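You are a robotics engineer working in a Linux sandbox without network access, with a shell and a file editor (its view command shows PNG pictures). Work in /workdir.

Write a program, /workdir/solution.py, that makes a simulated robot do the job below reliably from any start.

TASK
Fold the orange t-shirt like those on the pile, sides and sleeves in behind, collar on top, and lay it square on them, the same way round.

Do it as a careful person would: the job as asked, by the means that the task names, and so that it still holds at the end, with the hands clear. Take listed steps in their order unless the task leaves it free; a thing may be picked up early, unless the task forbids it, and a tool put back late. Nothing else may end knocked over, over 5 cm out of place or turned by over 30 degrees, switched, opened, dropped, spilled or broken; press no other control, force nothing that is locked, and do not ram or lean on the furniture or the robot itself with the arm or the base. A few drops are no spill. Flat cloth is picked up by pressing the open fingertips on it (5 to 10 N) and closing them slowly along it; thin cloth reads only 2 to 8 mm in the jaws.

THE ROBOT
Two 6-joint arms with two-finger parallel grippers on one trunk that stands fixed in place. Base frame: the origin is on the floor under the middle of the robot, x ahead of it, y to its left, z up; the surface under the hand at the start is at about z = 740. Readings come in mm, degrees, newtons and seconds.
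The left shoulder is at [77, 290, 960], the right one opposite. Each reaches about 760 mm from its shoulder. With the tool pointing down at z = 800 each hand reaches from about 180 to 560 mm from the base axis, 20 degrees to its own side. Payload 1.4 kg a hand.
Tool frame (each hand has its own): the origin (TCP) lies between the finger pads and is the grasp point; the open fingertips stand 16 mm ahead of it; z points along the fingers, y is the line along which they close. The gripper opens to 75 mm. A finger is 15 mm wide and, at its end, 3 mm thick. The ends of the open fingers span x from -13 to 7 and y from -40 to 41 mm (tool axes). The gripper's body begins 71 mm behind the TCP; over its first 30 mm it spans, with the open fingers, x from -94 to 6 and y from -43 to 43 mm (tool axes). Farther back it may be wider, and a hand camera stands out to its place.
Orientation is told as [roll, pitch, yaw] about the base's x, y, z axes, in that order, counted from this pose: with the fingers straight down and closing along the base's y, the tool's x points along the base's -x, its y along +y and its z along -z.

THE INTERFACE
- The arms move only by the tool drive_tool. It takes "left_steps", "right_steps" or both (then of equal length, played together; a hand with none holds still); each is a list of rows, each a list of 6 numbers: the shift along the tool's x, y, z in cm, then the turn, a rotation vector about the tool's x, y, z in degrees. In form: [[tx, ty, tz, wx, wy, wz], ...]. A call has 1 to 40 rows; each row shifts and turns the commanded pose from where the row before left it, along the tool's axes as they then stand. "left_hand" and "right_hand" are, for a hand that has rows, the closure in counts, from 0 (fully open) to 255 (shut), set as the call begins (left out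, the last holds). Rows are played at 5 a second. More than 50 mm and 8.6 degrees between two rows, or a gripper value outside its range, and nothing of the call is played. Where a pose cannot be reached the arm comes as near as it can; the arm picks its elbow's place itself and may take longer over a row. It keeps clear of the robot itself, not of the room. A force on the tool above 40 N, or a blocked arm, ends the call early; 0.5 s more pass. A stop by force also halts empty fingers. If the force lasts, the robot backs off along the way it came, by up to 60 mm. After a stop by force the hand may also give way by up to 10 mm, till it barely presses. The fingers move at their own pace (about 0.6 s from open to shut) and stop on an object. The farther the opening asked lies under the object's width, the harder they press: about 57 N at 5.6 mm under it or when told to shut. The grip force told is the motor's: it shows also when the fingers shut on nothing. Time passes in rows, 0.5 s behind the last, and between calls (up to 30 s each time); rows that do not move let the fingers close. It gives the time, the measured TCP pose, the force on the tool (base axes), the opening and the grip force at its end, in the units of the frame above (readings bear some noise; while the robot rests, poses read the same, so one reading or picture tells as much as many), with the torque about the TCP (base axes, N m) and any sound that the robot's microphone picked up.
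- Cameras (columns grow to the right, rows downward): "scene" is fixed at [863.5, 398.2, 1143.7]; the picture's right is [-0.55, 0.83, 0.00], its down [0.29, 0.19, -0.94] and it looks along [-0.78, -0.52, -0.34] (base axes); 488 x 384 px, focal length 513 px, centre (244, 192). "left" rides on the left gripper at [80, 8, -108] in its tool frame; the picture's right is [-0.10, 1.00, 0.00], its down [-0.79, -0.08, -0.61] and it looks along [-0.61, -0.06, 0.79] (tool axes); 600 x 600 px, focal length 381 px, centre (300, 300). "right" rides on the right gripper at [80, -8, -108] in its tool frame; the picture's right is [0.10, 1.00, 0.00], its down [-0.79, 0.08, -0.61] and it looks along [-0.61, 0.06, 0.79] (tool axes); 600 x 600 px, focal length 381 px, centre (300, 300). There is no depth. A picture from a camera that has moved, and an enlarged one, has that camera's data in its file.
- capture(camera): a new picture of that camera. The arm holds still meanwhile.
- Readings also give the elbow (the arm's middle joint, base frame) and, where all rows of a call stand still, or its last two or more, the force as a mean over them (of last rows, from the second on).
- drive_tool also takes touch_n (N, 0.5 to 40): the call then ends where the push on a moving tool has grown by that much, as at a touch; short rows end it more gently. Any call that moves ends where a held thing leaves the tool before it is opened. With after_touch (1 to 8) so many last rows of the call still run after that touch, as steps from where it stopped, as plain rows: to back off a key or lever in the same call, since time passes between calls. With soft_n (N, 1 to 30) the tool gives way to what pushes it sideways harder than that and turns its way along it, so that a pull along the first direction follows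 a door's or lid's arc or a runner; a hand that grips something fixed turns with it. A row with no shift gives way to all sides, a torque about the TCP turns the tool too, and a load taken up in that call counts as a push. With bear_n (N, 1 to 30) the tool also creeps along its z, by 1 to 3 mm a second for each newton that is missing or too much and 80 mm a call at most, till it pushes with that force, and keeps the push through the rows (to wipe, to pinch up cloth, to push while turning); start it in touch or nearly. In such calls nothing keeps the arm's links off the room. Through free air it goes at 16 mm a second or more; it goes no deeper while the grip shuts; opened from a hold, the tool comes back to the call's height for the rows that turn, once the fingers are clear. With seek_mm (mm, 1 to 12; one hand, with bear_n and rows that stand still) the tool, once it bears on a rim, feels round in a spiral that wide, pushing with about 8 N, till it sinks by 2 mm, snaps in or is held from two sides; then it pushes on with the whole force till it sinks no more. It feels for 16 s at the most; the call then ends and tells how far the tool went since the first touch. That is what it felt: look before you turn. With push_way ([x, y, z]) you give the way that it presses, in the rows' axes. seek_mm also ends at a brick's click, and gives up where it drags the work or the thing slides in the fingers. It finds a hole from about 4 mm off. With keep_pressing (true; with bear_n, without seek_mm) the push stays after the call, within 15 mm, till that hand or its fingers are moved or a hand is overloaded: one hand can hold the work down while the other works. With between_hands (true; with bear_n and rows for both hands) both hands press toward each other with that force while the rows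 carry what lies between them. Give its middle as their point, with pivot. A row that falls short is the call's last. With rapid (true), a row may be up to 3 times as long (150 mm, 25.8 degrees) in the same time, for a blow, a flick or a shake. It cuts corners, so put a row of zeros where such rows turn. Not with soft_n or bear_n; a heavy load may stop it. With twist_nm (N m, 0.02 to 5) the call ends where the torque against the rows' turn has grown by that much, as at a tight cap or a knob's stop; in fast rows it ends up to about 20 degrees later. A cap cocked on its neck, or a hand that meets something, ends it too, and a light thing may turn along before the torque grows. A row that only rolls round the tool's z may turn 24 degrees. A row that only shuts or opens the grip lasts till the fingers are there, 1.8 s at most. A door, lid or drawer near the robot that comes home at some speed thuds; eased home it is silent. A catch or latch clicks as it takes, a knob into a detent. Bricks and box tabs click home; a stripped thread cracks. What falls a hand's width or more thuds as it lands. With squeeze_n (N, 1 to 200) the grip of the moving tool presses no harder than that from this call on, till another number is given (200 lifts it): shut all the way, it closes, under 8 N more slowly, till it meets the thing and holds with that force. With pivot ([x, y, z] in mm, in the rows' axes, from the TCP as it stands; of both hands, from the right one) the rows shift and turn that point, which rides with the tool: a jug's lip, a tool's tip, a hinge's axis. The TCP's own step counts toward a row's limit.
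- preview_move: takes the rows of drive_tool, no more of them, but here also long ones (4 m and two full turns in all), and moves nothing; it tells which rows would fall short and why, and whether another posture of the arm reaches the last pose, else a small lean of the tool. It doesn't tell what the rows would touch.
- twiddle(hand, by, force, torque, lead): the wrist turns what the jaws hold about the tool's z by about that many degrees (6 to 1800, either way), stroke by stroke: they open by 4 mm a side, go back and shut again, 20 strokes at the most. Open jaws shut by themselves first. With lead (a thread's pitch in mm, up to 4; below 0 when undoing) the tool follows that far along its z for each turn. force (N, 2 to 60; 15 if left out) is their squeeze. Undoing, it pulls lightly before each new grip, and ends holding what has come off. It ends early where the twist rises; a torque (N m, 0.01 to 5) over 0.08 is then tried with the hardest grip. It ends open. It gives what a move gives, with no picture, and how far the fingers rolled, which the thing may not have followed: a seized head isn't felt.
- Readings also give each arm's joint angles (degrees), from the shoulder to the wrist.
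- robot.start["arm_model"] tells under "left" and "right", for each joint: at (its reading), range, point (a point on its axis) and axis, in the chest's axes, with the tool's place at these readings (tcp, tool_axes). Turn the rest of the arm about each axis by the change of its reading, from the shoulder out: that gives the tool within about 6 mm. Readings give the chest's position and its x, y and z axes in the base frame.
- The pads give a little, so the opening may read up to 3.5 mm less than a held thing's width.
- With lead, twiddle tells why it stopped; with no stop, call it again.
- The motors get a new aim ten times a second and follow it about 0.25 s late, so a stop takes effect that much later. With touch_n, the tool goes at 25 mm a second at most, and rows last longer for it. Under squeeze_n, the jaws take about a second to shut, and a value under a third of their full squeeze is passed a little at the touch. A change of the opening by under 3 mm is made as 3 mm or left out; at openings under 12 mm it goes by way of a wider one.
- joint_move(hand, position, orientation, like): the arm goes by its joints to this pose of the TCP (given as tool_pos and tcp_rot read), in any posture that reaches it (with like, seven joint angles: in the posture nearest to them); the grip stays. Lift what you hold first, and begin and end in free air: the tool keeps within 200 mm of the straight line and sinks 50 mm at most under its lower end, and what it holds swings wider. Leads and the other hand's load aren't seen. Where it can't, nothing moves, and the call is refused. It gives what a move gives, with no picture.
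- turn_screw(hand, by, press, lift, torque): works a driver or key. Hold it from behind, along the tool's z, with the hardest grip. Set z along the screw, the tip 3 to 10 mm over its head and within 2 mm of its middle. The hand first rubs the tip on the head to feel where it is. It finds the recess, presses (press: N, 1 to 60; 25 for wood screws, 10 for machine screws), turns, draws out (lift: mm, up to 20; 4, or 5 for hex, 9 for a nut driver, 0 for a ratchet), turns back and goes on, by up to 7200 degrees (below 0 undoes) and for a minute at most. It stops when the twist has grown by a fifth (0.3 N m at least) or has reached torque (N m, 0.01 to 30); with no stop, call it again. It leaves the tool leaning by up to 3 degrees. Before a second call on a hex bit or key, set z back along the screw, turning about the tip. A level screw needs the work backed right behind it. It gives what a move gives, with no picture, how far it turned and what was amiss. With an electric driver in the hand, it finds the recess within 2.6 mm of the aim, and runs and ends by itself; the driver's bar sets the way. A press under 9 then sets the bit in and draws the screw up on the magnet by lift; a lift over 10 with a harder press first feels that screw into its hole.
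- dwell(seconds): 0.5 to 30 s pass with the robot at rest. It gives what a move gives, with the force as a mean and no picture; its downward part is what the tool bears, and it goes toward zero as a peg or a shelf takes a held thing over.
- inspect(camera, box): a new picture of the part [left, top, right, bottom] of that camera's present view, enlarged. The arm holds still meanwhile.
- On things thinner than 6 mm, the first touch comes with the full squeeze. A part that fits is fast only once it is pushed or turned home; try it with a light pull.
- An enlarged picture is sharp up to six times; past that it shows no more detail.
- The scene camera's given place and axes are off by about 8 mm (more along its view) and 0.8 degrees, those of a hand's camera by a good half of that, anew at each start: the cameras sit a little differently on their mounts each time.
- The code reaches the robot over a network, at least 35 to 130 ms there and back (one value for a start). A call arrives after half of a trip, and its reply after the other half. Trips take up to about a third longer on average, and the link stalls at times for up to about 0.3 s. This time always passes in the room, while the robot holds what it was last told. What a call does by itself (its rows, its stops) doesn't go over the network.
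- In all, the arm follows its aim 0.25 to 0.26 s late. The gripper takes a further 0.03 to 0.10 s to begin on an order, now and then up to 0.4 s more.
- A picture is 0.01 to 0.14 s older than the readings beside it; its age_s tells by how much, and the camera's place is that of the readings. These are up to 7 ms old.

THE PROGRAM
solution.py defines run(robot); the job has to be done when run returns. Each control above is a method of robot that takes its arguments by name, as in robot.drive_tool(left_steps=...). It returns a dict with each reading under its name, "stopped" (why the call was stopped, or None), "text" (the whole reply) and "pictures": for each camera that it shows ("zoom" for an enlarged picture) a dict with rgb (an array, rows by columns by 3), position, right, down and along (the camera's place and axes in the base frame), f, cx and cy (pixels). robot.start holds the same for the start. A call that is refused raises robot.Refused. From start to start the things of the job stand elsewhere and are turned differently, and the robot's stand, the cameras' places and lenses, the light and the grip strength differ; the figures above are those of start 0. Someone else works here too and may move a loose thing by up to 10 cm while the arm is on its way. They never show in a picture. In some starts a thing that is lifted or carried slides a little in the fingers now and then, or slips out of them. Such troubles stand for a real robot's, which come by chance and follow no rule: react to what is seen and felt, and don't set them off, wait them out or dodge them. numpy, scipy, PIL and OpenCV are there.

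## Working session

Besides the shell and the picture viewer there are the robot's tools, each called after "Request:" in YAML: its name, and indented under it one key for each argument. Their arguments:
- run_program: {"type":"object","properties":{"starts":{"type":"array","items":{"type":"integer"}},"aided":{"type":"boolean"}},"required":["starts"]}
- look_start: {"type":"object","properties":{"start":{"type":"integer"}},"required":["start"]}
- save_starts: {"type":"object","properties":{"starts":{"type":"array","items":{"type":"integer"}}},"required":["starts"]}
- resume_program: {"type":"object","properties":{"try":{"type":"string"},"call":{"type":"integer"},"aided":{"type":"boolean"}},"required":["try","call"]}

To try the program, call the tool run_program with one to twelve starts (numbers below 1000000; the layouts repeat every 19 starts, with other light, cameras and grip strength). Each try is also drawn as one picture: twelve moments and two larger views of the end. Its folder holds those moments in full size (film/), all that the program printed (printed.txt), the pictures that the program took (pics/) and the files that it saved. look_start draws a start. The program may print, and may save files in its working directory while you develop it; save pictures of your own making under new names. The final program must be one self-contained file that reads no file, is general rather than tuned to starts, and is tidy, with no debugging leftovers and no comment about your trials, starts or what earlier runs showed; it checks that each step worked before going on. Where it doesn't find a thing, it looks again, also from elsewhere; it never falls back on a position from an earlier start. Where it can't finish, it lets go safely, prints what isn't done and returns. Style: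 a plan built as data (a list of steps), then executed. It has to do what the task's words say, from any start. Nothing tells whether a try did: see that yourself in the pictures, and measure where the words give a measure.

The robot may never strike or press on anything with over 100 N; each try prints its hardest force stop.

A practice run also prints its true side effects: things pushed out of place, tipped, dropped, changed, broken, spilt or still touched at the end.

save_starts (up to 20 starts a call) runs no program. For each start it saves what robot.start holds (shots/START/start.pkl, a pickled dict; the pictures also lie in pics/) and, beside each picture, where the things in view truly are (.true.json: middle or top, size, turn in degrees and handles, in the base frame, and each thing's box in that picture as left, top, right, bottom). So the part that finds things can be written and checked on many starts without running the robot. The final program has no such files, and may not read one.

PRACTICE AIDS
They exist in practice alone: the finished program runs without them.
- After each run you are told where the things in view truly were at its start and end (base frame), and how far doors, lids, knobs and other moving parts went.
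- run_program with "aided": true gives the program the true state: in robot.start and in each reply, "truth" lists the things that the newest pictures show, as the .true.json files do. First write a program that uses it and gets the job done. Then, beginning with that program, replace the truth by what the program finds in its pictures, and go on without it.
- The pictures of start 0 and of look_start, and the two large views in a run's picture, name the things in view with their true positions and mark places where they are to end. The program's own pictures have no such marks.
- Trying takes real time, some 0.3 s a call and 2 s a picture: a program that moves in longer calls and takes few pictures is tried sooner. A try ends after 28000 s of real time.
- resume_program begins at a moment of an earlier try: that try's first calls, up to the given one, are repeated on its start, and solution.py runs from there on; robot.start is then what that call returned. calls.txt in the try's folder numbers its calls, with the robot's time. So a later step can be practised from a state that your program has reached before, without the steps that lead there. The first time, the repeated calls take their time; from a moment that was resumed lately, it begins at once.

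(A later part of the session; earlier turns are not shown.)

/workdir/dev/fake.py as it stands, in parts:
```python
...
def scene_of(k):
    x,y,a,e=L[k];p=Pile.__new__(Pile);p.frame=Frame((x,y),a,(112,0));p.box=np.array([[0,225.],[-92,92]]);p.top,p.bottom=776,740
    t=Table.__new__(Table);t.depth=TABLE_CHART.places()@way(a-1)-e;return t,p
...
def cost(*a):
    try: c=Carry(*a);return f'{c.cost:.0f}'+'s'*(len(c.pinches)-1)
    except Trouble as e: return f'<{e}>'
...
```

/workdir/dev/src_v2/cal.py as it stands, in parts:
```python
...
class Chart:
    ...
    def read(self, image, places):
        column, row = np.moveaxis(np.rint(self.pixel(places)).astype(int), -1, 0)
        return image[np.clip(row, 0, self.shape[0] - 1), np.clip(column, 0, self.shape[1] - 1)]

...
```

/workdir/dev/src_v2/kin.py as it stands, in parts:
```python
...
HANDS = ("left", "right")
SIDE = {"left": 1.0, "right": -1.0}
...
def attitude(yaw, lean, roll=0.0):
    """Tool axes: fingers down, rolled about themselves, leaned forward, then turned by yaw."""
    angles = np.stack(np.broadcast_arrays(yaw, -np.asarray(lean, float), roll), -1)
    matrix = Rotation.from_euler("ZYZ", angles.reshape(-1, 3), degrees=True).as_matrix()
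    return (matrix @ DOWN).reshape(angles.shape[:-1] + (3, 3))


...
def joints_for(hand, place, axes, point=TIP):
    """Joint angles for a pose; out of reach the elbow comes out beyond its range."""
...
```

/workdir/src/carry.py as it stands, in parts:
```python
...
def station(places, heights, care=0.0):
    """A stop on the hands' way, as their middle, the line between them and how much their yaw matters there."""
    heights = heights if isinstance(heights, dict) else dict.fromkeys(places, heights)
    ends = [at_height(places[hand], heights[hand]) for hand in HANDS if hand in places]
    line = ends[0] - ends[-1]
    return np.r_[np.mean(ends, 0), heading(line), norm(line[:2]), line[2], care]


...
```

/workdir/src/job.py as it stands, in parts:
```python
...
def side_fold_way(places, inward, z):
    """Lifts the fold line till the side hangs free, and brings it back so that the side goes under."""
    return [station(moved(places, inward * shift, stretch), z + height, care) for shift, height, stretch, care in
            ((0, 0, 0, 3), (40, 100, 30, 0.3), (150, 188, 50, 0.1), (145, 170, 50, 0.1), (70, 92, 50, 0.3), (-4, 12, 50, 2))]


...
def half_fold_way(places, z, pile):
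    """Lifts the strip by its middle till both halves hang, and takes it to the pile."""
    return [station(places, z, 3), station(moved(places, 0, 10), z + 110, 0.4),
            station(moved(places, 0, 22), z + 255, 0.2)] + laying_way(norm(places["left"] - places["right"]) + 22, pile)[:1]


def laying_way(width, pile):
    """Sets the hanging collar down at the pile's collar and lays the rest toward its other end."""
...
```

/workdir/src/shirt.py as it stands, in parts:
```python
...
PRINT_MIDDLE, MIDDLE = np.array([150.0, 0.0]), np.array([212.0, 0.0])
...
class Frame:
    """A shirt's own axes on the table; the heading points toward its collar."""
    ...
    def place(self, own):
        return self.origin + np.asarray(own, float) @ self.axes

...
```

```bash
cd /workdir && cat dev/harness.py dev/hooks.py dev/ed.py dev/sum.sh dev/last.sh dev/views.py; cat dev/fake.py; ls dev runs
```

```text
# ---- dev harness
import pickle,time,os,traceback,builtins
np.set_printoptions(suppress=True,linewidth=200,precision=1)
_T0=time.time(); _N=[0]; _TAG=['']; _RIG=[None]
def log(*a):
    with open('log.txt','a') as f: builtins.print(*a,file=f)
def tag(t): _TAG[0]=t; log('##',t)
def stance_of(hand, joints):
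    place, axes = pose_of(hand, joints)
    yaw = heading(axes[:, 1]) - 90.0
    yaw = outward(hand, place) + wrap(yaw - outward(hand, place))
    return np.r_[place, yaw, math.degrees(math.atan2(axes[:2, 2] @ way(yaw), -axes[2, 2]))]
class Spy:
    def __init__(s,robot):
        s.r=robot;s.Refused=robot.Refused;s.start=robot.start;s.last=robot.start;s.calls=0;s.tr=None;s.note(s.start)
    def note(s,r):
        for t in r.get('truth') or []:
            if t['name'].startswith('orange'): s.tr=t
    def drive_tool(s,**k):
        r=s.r.drive_tool(**k);s.last=r;s.calls+=1;s.note(r)
        o=f"{s.calls} real {time.time()-_T0:.0f} sim {r['time_s']} {(r['stopped'] or '')[:90]}"
        for h in HANDS:
            if h+'_steps' in k:
                g=_RIG[0];g.reply=r
                o+=f" | {h[0]}{len(k[h+'_steps'])} {np.round(stance_of(h,g.corrected(h,g.read_joints(h)))).astype(int)} miss {np.round(pose_of(h,g.joints(h))[0]-g.tip(h)).astype(int)} F {g.force(h)} w {g.width(h)}"
        log(o,*[f'{a}={b}' for a,b in k.items() if a[:4] not in('left','righ')],*[f'{a}: {b}' for a,b in r.items() if not a.startswith(('left_','right_','chest')) and 'joints allow' not in a and a not in('stopped','text','time_s','truth','pictures')])
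        return r
    def keep(s,r,cam,key):
        s.calls+=1;s.note(r)
        return r
    def capture(s,camera): return s.keep(s.r.capture(camera=camera),camera,camera)
    def inspect(s,camera,box): return s.keep(s.r.inspect(camera=camera,box=box),camera,'zoom')
    def joint_move(s,**k):
        r=s.r.joint_move(**k);s.last=r;s.calls+=1;s.note(r);log(s.calls,'joint_move',r['time_s'],r[k['hand']+'_tool_pos'],k);return r
    def dwell(s,**k):
        r=s.r.dwell(**k);s.last=r;s.calls+=1;s.note(r);return r
_V=[0]
def show(im,name=''):
    cv2.imwrite(f'view_{_V[0]:02d}_{name}.png',im[:,:,::-1]);_V[0]+=1
# ---- dev hooks
START=int(os.getcwd().split('start')[-1].split('_')[0]) if 'start' in os.getcwd() else 0
VAR=START//19
class _P(pickle.Pickler):
    def persistent_id(s,o):
        if isinstance(o,type) and globals().get(o.__name__) is o and o.__module__==Rig.__module__: return ('cls',o.__name__)
        if isinstance(o,(Spy,Grain)): return ('none',)
class _U(pickle.Unpickler):
    def persistent_load(s,p): return globals()[p[1]] if p[0]=='cls' else None
def dump(o,f):
    import gzip
    with gzip.open(f,'wb',1) as g: _P(g).dump(o)
def undump(f):
    import gzip
    return _U(gzip.open(f)).load()
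def save(job):
    r=job.rig.robot;c=job.rig.calibration;keep=[(s.rgb,s.clear) for s in c.shots];rp=job.rig.reply;job.rig.reply={k:v for k,v in rp.items() if k!='pictures'}
    for s in c.shots: s.rgb=None
    dump((job,r.calls,r.tr),f'state_{r.calls:03d}.pkl');job.rig.reply=rp
    for s,k in zip(c.shots,keep): s.rgb=k[0]
def load_state(run,call):
    job,calls,tr=undump(f'/workdir/runs/{run}/state_{call:03d}.pkl');c=job.rig.calibration
    for s in c.shots: s.rgb=cv2.imread(s.file)
    c.grains=[Grain(s,c.table_z) for s in c.shots];return job,calls,tr
def resume(robot,run,call,folded=None):
    job,calls,tr=load_state(run,call);robot=job.rig.robot=Spy(robot);robot.calls=calls;robot.tr=tr;_RIG[0]=job.rig;_JOB[0]=job;job.folded=folded or job.folded;return job
_JOB=[None]
def hook(cls,name):
    def deco(f):
        old=getattr(cls,name);setattr(cls,name,lambda *a,**k:f(old,*a,**k))
    return deco
@hook(Rig,'shot_of')
def _(old,s,h,p):
    x=old(s,h,p);x.file=os.path.abspath(f'shot_{len(s.calibration.shots):03d}.png');cv2.imwrite(x.file,x.rgb);return x
@hook(Job,'__init__')
def _(old,s,robot):
    old(s,Spy(robot));_RIG[0]=s.rig;_JOB[0]=s
def draw(job,view,frame=None,name=''):
    im=view.rgb.copy();ch=view.chart;t=job.rig.robot.tr
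    for p in grid(range(0,1000,100),range(-800,800,100)): cv2.drawMarker(im,tuple(ch.pixel(p).astype(int).tolist()),(0,0,255) if p[0]==500 and p[1]==0 else (0,0,0),0,8,2)
    if frame is not None: cv2.polylines(im,[ch.pixel(frame.place(OUTLINE)).astype(np.int32)],True,(0,0,255),1)
    if job.pile: cv2.polylines(im,[ch.pixel(job.pile.corners(0)[[0,1,3,2]]).astype(np.int32)],True,(255,255,0),1)
    if t:
        for i,p in enumerate(t['own_corners']+[t['neck']]): cv2.putText(im,'hHsSn'[i],tuple((ch.pixel(p)+[-5,5]).astype(int).tolist()),0,.6,(255,255,255),2)
    show(im,f'{job.rig.robot.calls}{name}')
@hook(Job,'look')
def _(old,s,*a):
    old(s,*a);c=s.shirt;t=s.rig.robot.tr or {}
    log('LOOK',s.rig.robot.calls,_TAG[0][2:8],'mid',*((c.frame.place(MIDDLE),round(c.frame.angle)) if c.frame else (c.middle,)),'front',int(c.front_up),'print',round(c.print_score,2),'open',t.get('lies_open'),'top',t.get('top_z'),'hem',s.hem_holds,'band',int(s.band_is_flat()),
        *(['\n  ends',*[c.ends(b).round() for b in(-68,-54,0,54,68)],'edges',*[c.span(c.frame,1,a).round() for a in range(60,410,80)],'pr',c.frame.own(c.print_frame.place(PRINT_MIDDLE))] if c.frame else []))
    draw(s,c.view,c.frame,_TAG[0][2:8]);save(s)
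@hook(Job,'survey')
def _(old,s):
    try: old(s)
    finally:
        p=s.pile
        if p: log('PILE',p.middle,p.frame.angle,p.box.ravel(),round(p.top,1),'table',round(s.z,1),'WORK',*((s.work_place.place(MIDDLE),s.work_place.angle) if s.work_place else ()))
        if not s.shirt: save(s)
@hook(Carry,'pick_up')
def _(old,s,rig,op):
    log('CARRY cost',round(float(s.cost),1),s.pinches)
    for i in s.marks: log('   ',*[np.round(stance_of(h,t[i])).astype(int) for h,t in s.tracks.items()])
    old(s,rig,op);log('PICKED',[rig.width(h) for h in s.tracks])
def peek(rig,cams=('scene',)):
    for c in cams: show(rig.robot.capture(camera=c)['pictures'][c]['rgb'],'p'+c[0])
def final_view(job):
    draw(job,TopView(job.final,chart_around(job.pile.middle,200,.5),job.pile.top+12),None,'final');log('FINAL',job.rig.robot.tr)
def go(job,limit=9,until=None):
    for _ in range(limit):
        act=Job.survey if job.shirt is None else Job.spread if not job.is_spread() else Job.fold_side if len(job.folded)<2 else Job.fold_and_lay
        if act is until: break
        tag(f"{[k for k,v in vars(Job).items() if v is act]} real {time.time()-_T0:.0f}")
        try: act(job)
        except Trouble as e:
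            log('TROUBLE',e)
            try: job.recover()
            except Trouble as e: log('TROUBLE in recover',e)
        if job.laid: final_view(job);break
def sub(f,a,b):
    f='/workdir/'+f;s=open(f).read();assert s.count(a)==1,(f,a,s.count(a));open(f,'w').write(s.replace(a,b))
def cut(f,a,b,new=''):
    f='/workdir/'+f;s=open(f).read();i=s.index(a);j=s.index(b,i) if b else len(s);open(f,'w').write(s[:i]+new+s[j:])
# usage: sum.sh RUN  -> short log of each try
cd /workdir; for d in $(ls -d runs/$1* | sort -t t -k3 -n); do echo "=== $d"; grep -h "${2:-^LOOK\|^PILE\|^TROUBLE\|^PICKED\|^FINAL}" $d/log.txt | cut -c1-${W:-170}; done
# usage: last.sh size cols
cd /workdir/dev; d=$(ls -d ../runs/* | tail -1); cut -c1-${W:-230} $d/log.txt; python3 views.py $(basename $d) ${1:-400} ${2:-4} "${3:-view_*}"
# usage: views.py RUN size cols [pattern] [starts]
from u import *
run,S,C=sys.argv[1],int(sys.argv[2]),int(sys.argv[3]);pat=sys.argv[4] if len(sys.argv)>4 else 'view_*'
ims=[]
for d in sorted(glob.glob(f'/workdir/runs/{run}*'),key=lambda s:int(s.split('start')[-1].split('_')[0])):
    st=d.split('start')[-1]
    if len(sys.argv)>5 and st not in sys.argv[5].split(','): continue
    fs=sorted(f for p in pat.split(',') for f in glob.glob(d+'/'+p))
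    for f in fs:
        im=cv2.imread(f)[:,:,::-1];k=S/max(im.shape[:2]);im=np.ascontiguousarray(cv2.resize(im,None,fx=k,fy=k,interpolation=cv2.INTER_AREA))
        cv2.putText(im,st+':'+os.path.basename(f)[5:-4],(3,12),0,.4,(255,255,255),1);ims.append(im)
    if os.environ.get('ROWS'):
        while len(ims)%C: ims.append(ims[0]*0)
tile(ims,C)
# offline: work places for all layouts
import os;os.chdir('/tmp')
exec(open('/workdir/solution.py').read());log=print
L={0:(463,-353,1,215),2:(513,-203,1,265),3:(463,-253,1,215),6:(463,-203,1,215),9:(513,-303,1,265),10:(463,-303,1,215),16:(513,-253,1,265),1:(789,-134,46,204),17:(718,-205,46,104),15:(612,113,46,259),11:(148,-577,-44,259)}
def scene_of(k):
    x,y,a,e=L[k];p=Pile.__new__(Pile);p.frame=Frame((x,y),a,(112,0));p.box=np.array([[0,225.],[-92,92]]);p.top,p.bottom=776,740
    t=Table.__new__(Table);t.depth=TABLE_CHART.places()@way(a-1)-e;return t,p
def tile(ims,C,name='a'):
    ims=list(ims);H=max(i.shape[0] for i in ims);W=max(i.shape[1] for i in ims)
    ims=[cv2.copyMakeBorder(i if i.ndim==3 else np.dstack([i]*3),0,H-i.shape[0]+2,0,W-i.shape[1]+2,cv2.BORDER_CONSTANT) for i in ims]
    while len(ims)%C: ims.append(ims[0]*0)
    cv2.imwrite(f'/workdir/pics/{name}.png',np.vstack([np.hstack(ims[i:i+C]) for i in range(0,len(ims),C)])[:,:,::-1])
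def fr(f): return f'{f.place(MIDDLE).round().astype(int)}@{f.angle:.0f}'
def cost(*a):
    try: c=Carry(*a);return f'{c.cost:.0f}'+'s'*(len(c.pinches)-1)
    except Trouble as e: return f'<{e}>'
if __name__=='__main__':
  for k in L:
    t,p=scene_of(k);t0=time.time()
    try: f=find_work_place(t,p)
    except Trouble as e: print(k,e);continue
    print(k,'work',fr(f),round(time.time()-t0,1),end=' ');H=fold_hands(f.angle)
    pl={h:f.place([220,76*SIDE[h]]) for h in HANDS};st=half_fold_way(pl,740,p)
    ln=lambda f,s:(dict(zip(H,f.place([[45,85*s],[400,85*s]]))),-s*f.left)
    print('x2',*[cost(side_fold_way(*ln(f,s),740),p.floor) for s in(1,-1)],'x3',cost(st+laying_way(st[-1][4],p)[1:],p.floor))
    for tw in(0,1):
        for w,nh in((250,None),(450,None),(260,H)):
            g=spreading_places(t,p,w,tw,nh)[0];sw=[station(abreast(np.array([430,50]),90,w),1205)]+spreading_way(g,w,740)
            print('    ',['away','toward'][tw],w,fr(g),cost(sw,p.floor,90,HANDS,{h:joints_for(h,np.array([430,50+SIDE[h]*w/2,1205]),attitude(0,55)) for h in HANDS}),*(['x1']+[cost(carried_fold_way(*ln(g,s),*ln(f,s),740),p.floor)[:15] for s in(1,-1)] if nh else []),end='')
        print()
dev:
arm0.py
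cal1.py
cal2.py
dry.py
e2.py
e3.py
e4.py
e5.py
ed.py
fake.py
harness.py
hooks.py
kin_old.py
last.sh
m0.pkl
m1.pkl
m11.pkl
m15.pkl
m17.pkl
m4.pkl
mk.sh
n0.pkl
n1.pkl
n11.pkl
n15.pkl
n17.pkl
n4.pkl
reach.py
reach2.py
rig_old.py
sheet.py
sk0.py
sk1.py
sk1_v1.py
src_v1
src_v2
sum.sh
t1.py
t10.py
t11.py
t12.py
t2.py
t3.py
t4.py
t5.py
t6.py
t7.py
t8.py
t9.py
tips.py
u.py
views.py

runs:
002_start1
003_start0
004_start0
005_start0
005_start1
005_start11
005_start15
005_start17
005_start4
006_start0
006_start14
006_start5
006_start7
006_start8
006_start9
007_start0
007_start114
007_start133
007_start152
007_start171
007_start19
007_start190
007_start209
007_start38
007_start57
007_start76
007_start95
008_start76
009_start19
010_start19
011_start19
012_start19
013_start19
014_start19
015_start19
016_start0
016_start19
016_start38
016_start57
017_start19
018_start19
019_start19
020_start19
021_start19
022_start19
023_start0
023_start2
023_start6
023_start9
024_start0
024_start2
024_start3
024_start5
024_start6
024_start9
025_start5
```

View /workdir/runs/025_start5/film.png

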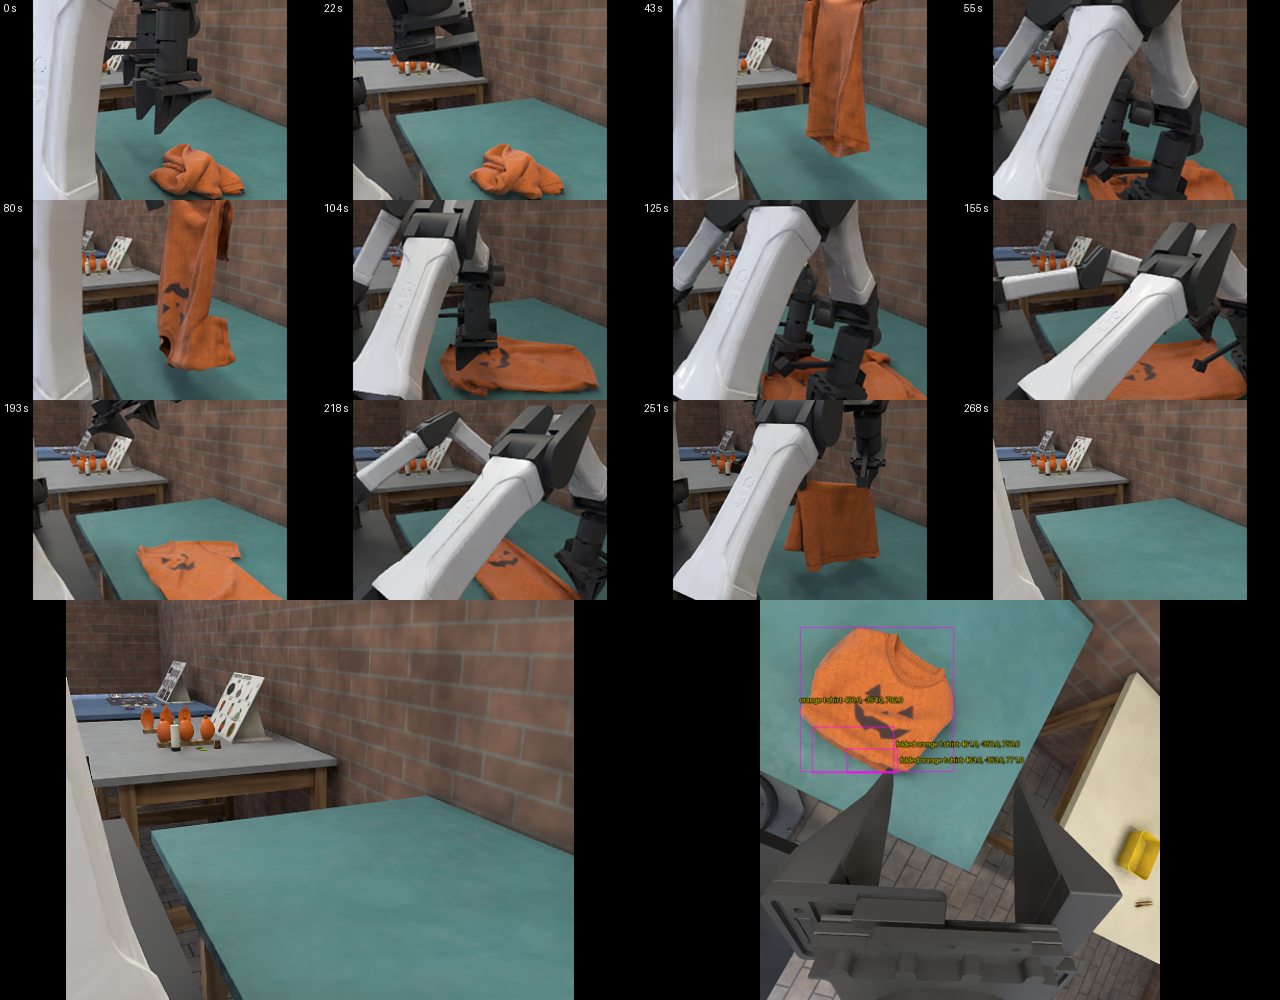

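```bash
cd /workdir && cut -c1-260 runs/025_start5/log.txt | tail -25; cat > dev/t13.py <<'E'
__name__='x'
exec(open('/workdir/dev/fake.py').read())
t,p=scene_of(0)
for ang in (0,20,35,50,65,86):
  for mid in ((400,0),(400,60),(400,120),(450,0),(450,60),(450,120)):
    f=Frame(mid,ang,MIDDLE);H=HANDS
    ln=lambda f,s:(dict(zip(H,f.place([[45,78*s],[400,78*s]]))),-s*f.left)
    o=[cost(side_fold_way(*ln(f,s),740),p.floor)[:5] for s in(1,-1)]
    for half in (72,58,46):
        pl={h:f.place([220,half*SIDE[h]]) for h in HANDS}
        o.append(cost([station(pl,740,3),station(pl,850,1),station(pl,990,1)],p.floor)[:5])
    print(ang,mid,o)
E
python3 dev/t13.py
```

```text
    [352  61 851 -17  38] [530  54 851  43  38]
    [346  61 996 -17  38] [536  54 996  43  44]
    [ 556 -247 1025  -58   80] [ 563 -437 1025  -43   44]
    [ 569 -247  987  -58   80] [ 576 -436  987  -43   44]
    [ 486 -249  910  -73   67] [ 493 -439  910  -58   24]
    [ 411 -252  837  -88   55] [ 418 -442  837  -88    8]
    [ 371 -253  801  -88   44] [ 378 -443  801  -88    0]
103 real 745 sim 231.0  | l22 [357 210 890  -2  38] miss [0 0 0] F [ 1.3 -0.2  1.4] w 52.1 | r22 [525  55 796  -2  38] miss [ 0  0 -1] F [-2.9 -2.6  0.4] w 52.1
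104 real 747 sim 232.4  | r3 [527  56 767  13  31] miss [-2 -1 -3] F [-3.7 -4.3  0.8] w 52.1
105 real 754 sim 233.8  | r4 [525  57 749  14  33] miss [-20 -15 -36] F [-2.7 -0.8 10.2] w 52.1
106 real 780 sim 239.3  | r1 [528  58 749  13  33] miss [-23 -16 -36] F [-0.5 -0.2  7.3] w 6.5
107 real 785 sim 240.4  | r2 [527  55 758  13  32] miss [-2 -1 -7] F [-3.2 -2.4  0.3] w 6.5
108 real 800 sim 242.6  | l8 [356  61 795 -17  38] miss [ 1 -1  1] F [-0.7  0.5  1.1] w 52.1 | r8 [527  59 753  58  39] miss [-2 -4 -3] F [2.3 2.1 0.3] w 6.5
109 real 808 sim 243.8  | l3 [357  62 764  -2  38] miss [ 0 -2  0] F [-0.3  1.1 -0.7] w 52.1
110 real 818 sim 245.2  | l4 [355  56 746  -2  39] miss [-13  11 -17] F [-1.9  0.8  9.3] w 52.1
111 real 829 sim 247.0  | l1 [358  57 746  -1  40] miss [-16  10 -17] F [-0.7  0.8  6.9] w 4.9
112 real 840 sim 248.5  | l2 [358  59 752  -2  39] miss [-1  1 -1] F [ 1.2 -0.4  0. ] w 4.2
PICKED [4.2, 6.5]
113 real 853 sim 250.5  | l7 [349  63 992 -16  39] miss [-3 -2  4] F [ 1.9 -0.1 -0.8] w 4.2 | r7 [529  52 987  43  42] miss [7 2 9] F [-3.5 -1.5 -0.6] w 6.5
115 real 874 sim 254.4  | l13 [ 548 -252 1024  -59   79] miss [8 5 2] F [-2.9  1.  -2.4] w 4.2 | r13 [ 564 -425 1018  -41   42] miss [ -1 -12   7] F [ 0.3  2.3 -0.2] w 4.6
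117 real 895 sim 257.5  | l12 [ 374 -259  812  -88   46] miss [ -3   6 -10] F [-0.1 -0.3  0.1] w 4.2 | r12 [ 380 -438  801  -87   -1] miss [-2 -6  1] F [2.  0.8 0.8] w 4.6
119 real 925 sim 263.2  | l1 [ 373 -258  810  -88   45] miss [-2  4 -9] F [-0.3  0.3  0.4] w 23.9 | r1 [ 378 -440  800  -87   -1] miss [-1 -3  1] F [ 0.7 -0.1  0.1] w 24.3
120 real 931 sim 264.2  | l2 [ 369 -251  845  -88   43] miss [ 2 -3 12] F [-1.1  1.3 -1.2] w 23.9 | r2 [ 380 -441  855  -87   -1] miss [-2 -2  1] F [-0.3  1.1 -1.2] w 24.3
121 real 934 sim 267.7  | l14 [ 267   25 1297 -146    0] miss [ 3 -2 -2] F [ 0.4 -0.4  0.4] w 74.9 | r14 [ 340 -438 1151 -154  -36] miss [-2  2  0] F [ 0.2  0.4 -0.6] w 74.9
FINAL {'name': 'orange t-shirt', 'centre': [450.0, -354.0, 792.0], 'corners': [[367.0, -449.0, 814.0], [561.0, -458.0, 770.0], [545.0, -248.0, 787.0], [361.0, -252.0, 788.0]], 'top_z': 820.0, 'own_corners': [[516.0, -285.0, 800.0], [496.0, -459.0, 743.0], [524
0 (400, 0) ['<the ', '<the ', '3', '3', '6s']
0 (400, 60) ['<the ', '<the ', '3', '3', '5s']
0 (400, 120) ['<the ', '<the ', '3', '3', '4s']
0 (450, 0) ['11', '<the ', '2', '3', '5s']
0 (450, 60) ['12', '11', '3', '3', '4s']
0 (450, 120) ['<the ', '12', '3', '3', '5s']
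20 (400, 0) ['<the ', '<the ', '3', '3', '5s']
20 (400, 60) ['<the ', '<the ', '3', '3', '5s']
20 (400, 120) ['<the ', '<the ', '3', '3', '5s']
20 (450, 0) ['8', '10', '3', '3', '5s']
20 (450, 60) ['10', '4', '3', '3', '5s']
20 (450, 120) ['14', '4', '3', '4', '6s']
35 (400, 0) ['<the ', '<the ', '4', '4', '6s']
35 (400, 60) ['<the ', '<the ', '4', '4', '6s']
35 (400, 120) ['<the ', '<the ', '4', '4', '7s']
35 (450, 0) ['4', '7', '5', '5s', '6s']
35 (450, 60) ['5', '4', '5', '6', '7s']
35 (450, 120) ['6', '3', '6', '6', '14s']
50 (400, 0) ['<the ', '4', '6', '7s', '8s']
50 (400, 60) ['<the ', '3', '6', '7s', '8s']
50 (400, 120) ['<the ', '2', '9s', '9s', '10s']
50 (450, 0) ['4', '6', '8', '9s', '10s']
50 (450, 60) ['3', '4', '9s', '9s', '11s']
50 (450, 120) ['3', '3', '14s', '12', '<the ']
65 (400, 0) ['4', '3', '9', '12s', '12s']
65 (400, 60) ['3', '2', '13s', '13s', '11s']
65 (400, 120) ['3', '2', '16s', '20', '<the ']
65 (450, 0) ['4', '5', '12s', '14s', '14s']
65 (450, 60) ['3', '4', '13s', '15s', '<the ']
65 (450, 120) ['3', '3', '14s', '39s', '<the ']
86 (400, 0) ['4', '2', '21s', '28', '<the ']
86 (400, 60) ['4', '2', '23s', '31', '<the ']
86 (400, 120) ['4', '2', '31s', '<the ', '<the ']
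86 (450, 0) ['4', '3', '12s', '<the ', '<the ']
86 (450, 60) ['4', '2', '13s', '<the ', '<the ']
86 (450, 120) ['4', '2', '14s', '<the ', '<the ']
```

```bash
cd /workdir && cat > dev/t13.py <<'E'
__name__='x'
exec(open('/workdir/dev/fake.py').read())
t,p=scene_of(0);t0=time.time()
for ang in (10,25,40):
 for x in (450,480,510):
  print(ang,x,end=': ')
  for y in (0,60,120,180):
    f=Frame((x,y),ang,MIDDLE);H=HANDS
    ln=lambda f,s:(dict(zip(H,f.place([[45,78*s],[400,78*s]]))),-s*f.left)
    o=[cost(side_fold_way(*ln(f,s),740),p.floor)[:3] for s in(1,-1)]
    for half in (58,46):
        pl={h:f.place([220,half*SIDE[h]]) for h in HANDS}
        st=half_fold_way(pl,740,p)
        o.append(cost(st[:3],p.floor)[:3])
    print(y,'/'.join(o).ljust(18),end='')
  print()
print(time.time()-t0)
for k in L:
    t,p=scene_of(k);print(k,[cost(laying_way(w,p),p.floor,0,HANDS,{h:joints_for(h,np.array([430,SIDE[h]*w/2,1005]),attitude(-SIDE[h]*90,44)) for h in HANDS})[:45] for w in (100,120,150)])
E
python3 dev/t13.py; grep -h -A1 "^LOOK" runs/024_start[035]/log.txt | grep -A1 fold_s | cut -c1-260
```

```text
10 450: 0 11/<th/3/4s       60 10/6/3/5s         120 13/8/3/4s         180 <th/10/3/5s       
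10 480: 0 10/<th/3/4s       60 8/<th/3/4s        120 14/7/3/4s         180 28/10/3/5s        
10 510: 0 6/<th/3/4s        60 7/<th/3/5s        120 13/<th/3/5s       180 20/10/5/7s        
25 450: 0 5/8/3/5s          60 5/4/3/5s          120 13/3/4/6s         180 17/3/5/9s         
25 480: 0 5/<th/3/5s        60 5/6/4/6s          120 7/4/5/6s          180 12/3/8/<th        
25 510: 0 5/<th/4/6s        60 4/<th/5/11s       120 4/<th/8/23s       180 6/6/9/<th         
40 450: 0 4/7/5/6s          60 5/4/5/6s          120 5/3/9/13s         180 9/2/9/<th         
40 480: 0 4/10/6/7s         60 3/6/8/9s          120 3/4/9/<th         180 3/3/13/<th        
40 510: 0 4/<th/9/8s        60 4/13/9/<th        120 3/6/15/<th        180 3/5/25s/<th       
51.64564347267151
0 ['51', '53', '55']
2 ['33', '32', '32']
3 ['31', '31', '30']
6 ['24', '22', '22']
9 ['51', '53', '54']
10 ['38', '38', '37']
16 ['41', '37', '38']
1 ['<the left hand cannot reach [ 618. -239.  838', '<the left hand cannot reach [ 611. -232.  802', '<the left hand cannot reach [ 600. -221.  802']
17 ['<the left hand cannot reach [ 616. -237.  820', '<the left hand cannot reach [ 610. -231.  802', '93']
15 ['55', '56', '58']
11 ['<the left hand cannot reach [ 109. -469. 1026', '<the left hand cannot reach [ 123. -469. 1026', '<the left hand cannot reach [ 142. -467. 1026']
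LOOK 103 fold_s mid [425.4  82. ] 90 front 1 print 0.96 open 0.74 top 769.0 hem 0 band 0 
  ends [ 13. 427.] [  1. 428.] [ 12. 431.] [  9. 443.] [ 31. 444.] edges [-179.   77.] [-228.   88.] [-161.   96.] [-155.   98.] [-156.   92.] pr [151.4 -14.2]
--
LOOK 85 fold_s mid [435.8 123.4] 89 front 1 print 0.97 open 0.76 top 762.0 hem 0 band 1 
  ends [ 19. 422.] [  8. 422.] [ 13. 425.] [  4. 429.] [ 10. 436.] edges [-167.   87.] [-230.   93.] [-161.   98.] [-157.  101.] [-155.   97.] pr [150.4  -2.7]
--
LOOK 96 fold_s mid [486.6 126.8] 95 front 1 print 0.97 open 0.56 top 764.0 hem 0 band 0 
  ends [nan nan] [  8. 233.] [  9. 435.] [ -3. 427.] [ -8. 426.] edges [-72. 114.] [-65. 127.] [-55. 142.] [-45. 149.] [-35. 159.] pr [147.8  19.5]
--
LOOK 91 fold_s mid [429.6  70.5] 89 front 1 print 0.91 open 0.75 top 767.0 hem 0 band 1 
  ends [ 15. 423.] [  7. 423.] [ 17. 420.] [ 14. 434.] [ 25. 439.] edges [-178.   90.] [-229.   95.] [-161.   98.] [-155.   98.] [-153.   89.] pr [156.6  -6.3]
--
LOOK 102 fold_s mid [447.3  68.2] 88 front 1 print 0.97 open 0.55 top 763.0 hem 0 band 1 
  ends [  5. 433.] [ -5. 432.] [  5. 428.] [ -3. 429.] [  6. 428.] edges [-91.  99.] [-91. 105.] [-93. 105.] [-92.  99.] [-94.  99.] pr [145.9  -4.4]
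```

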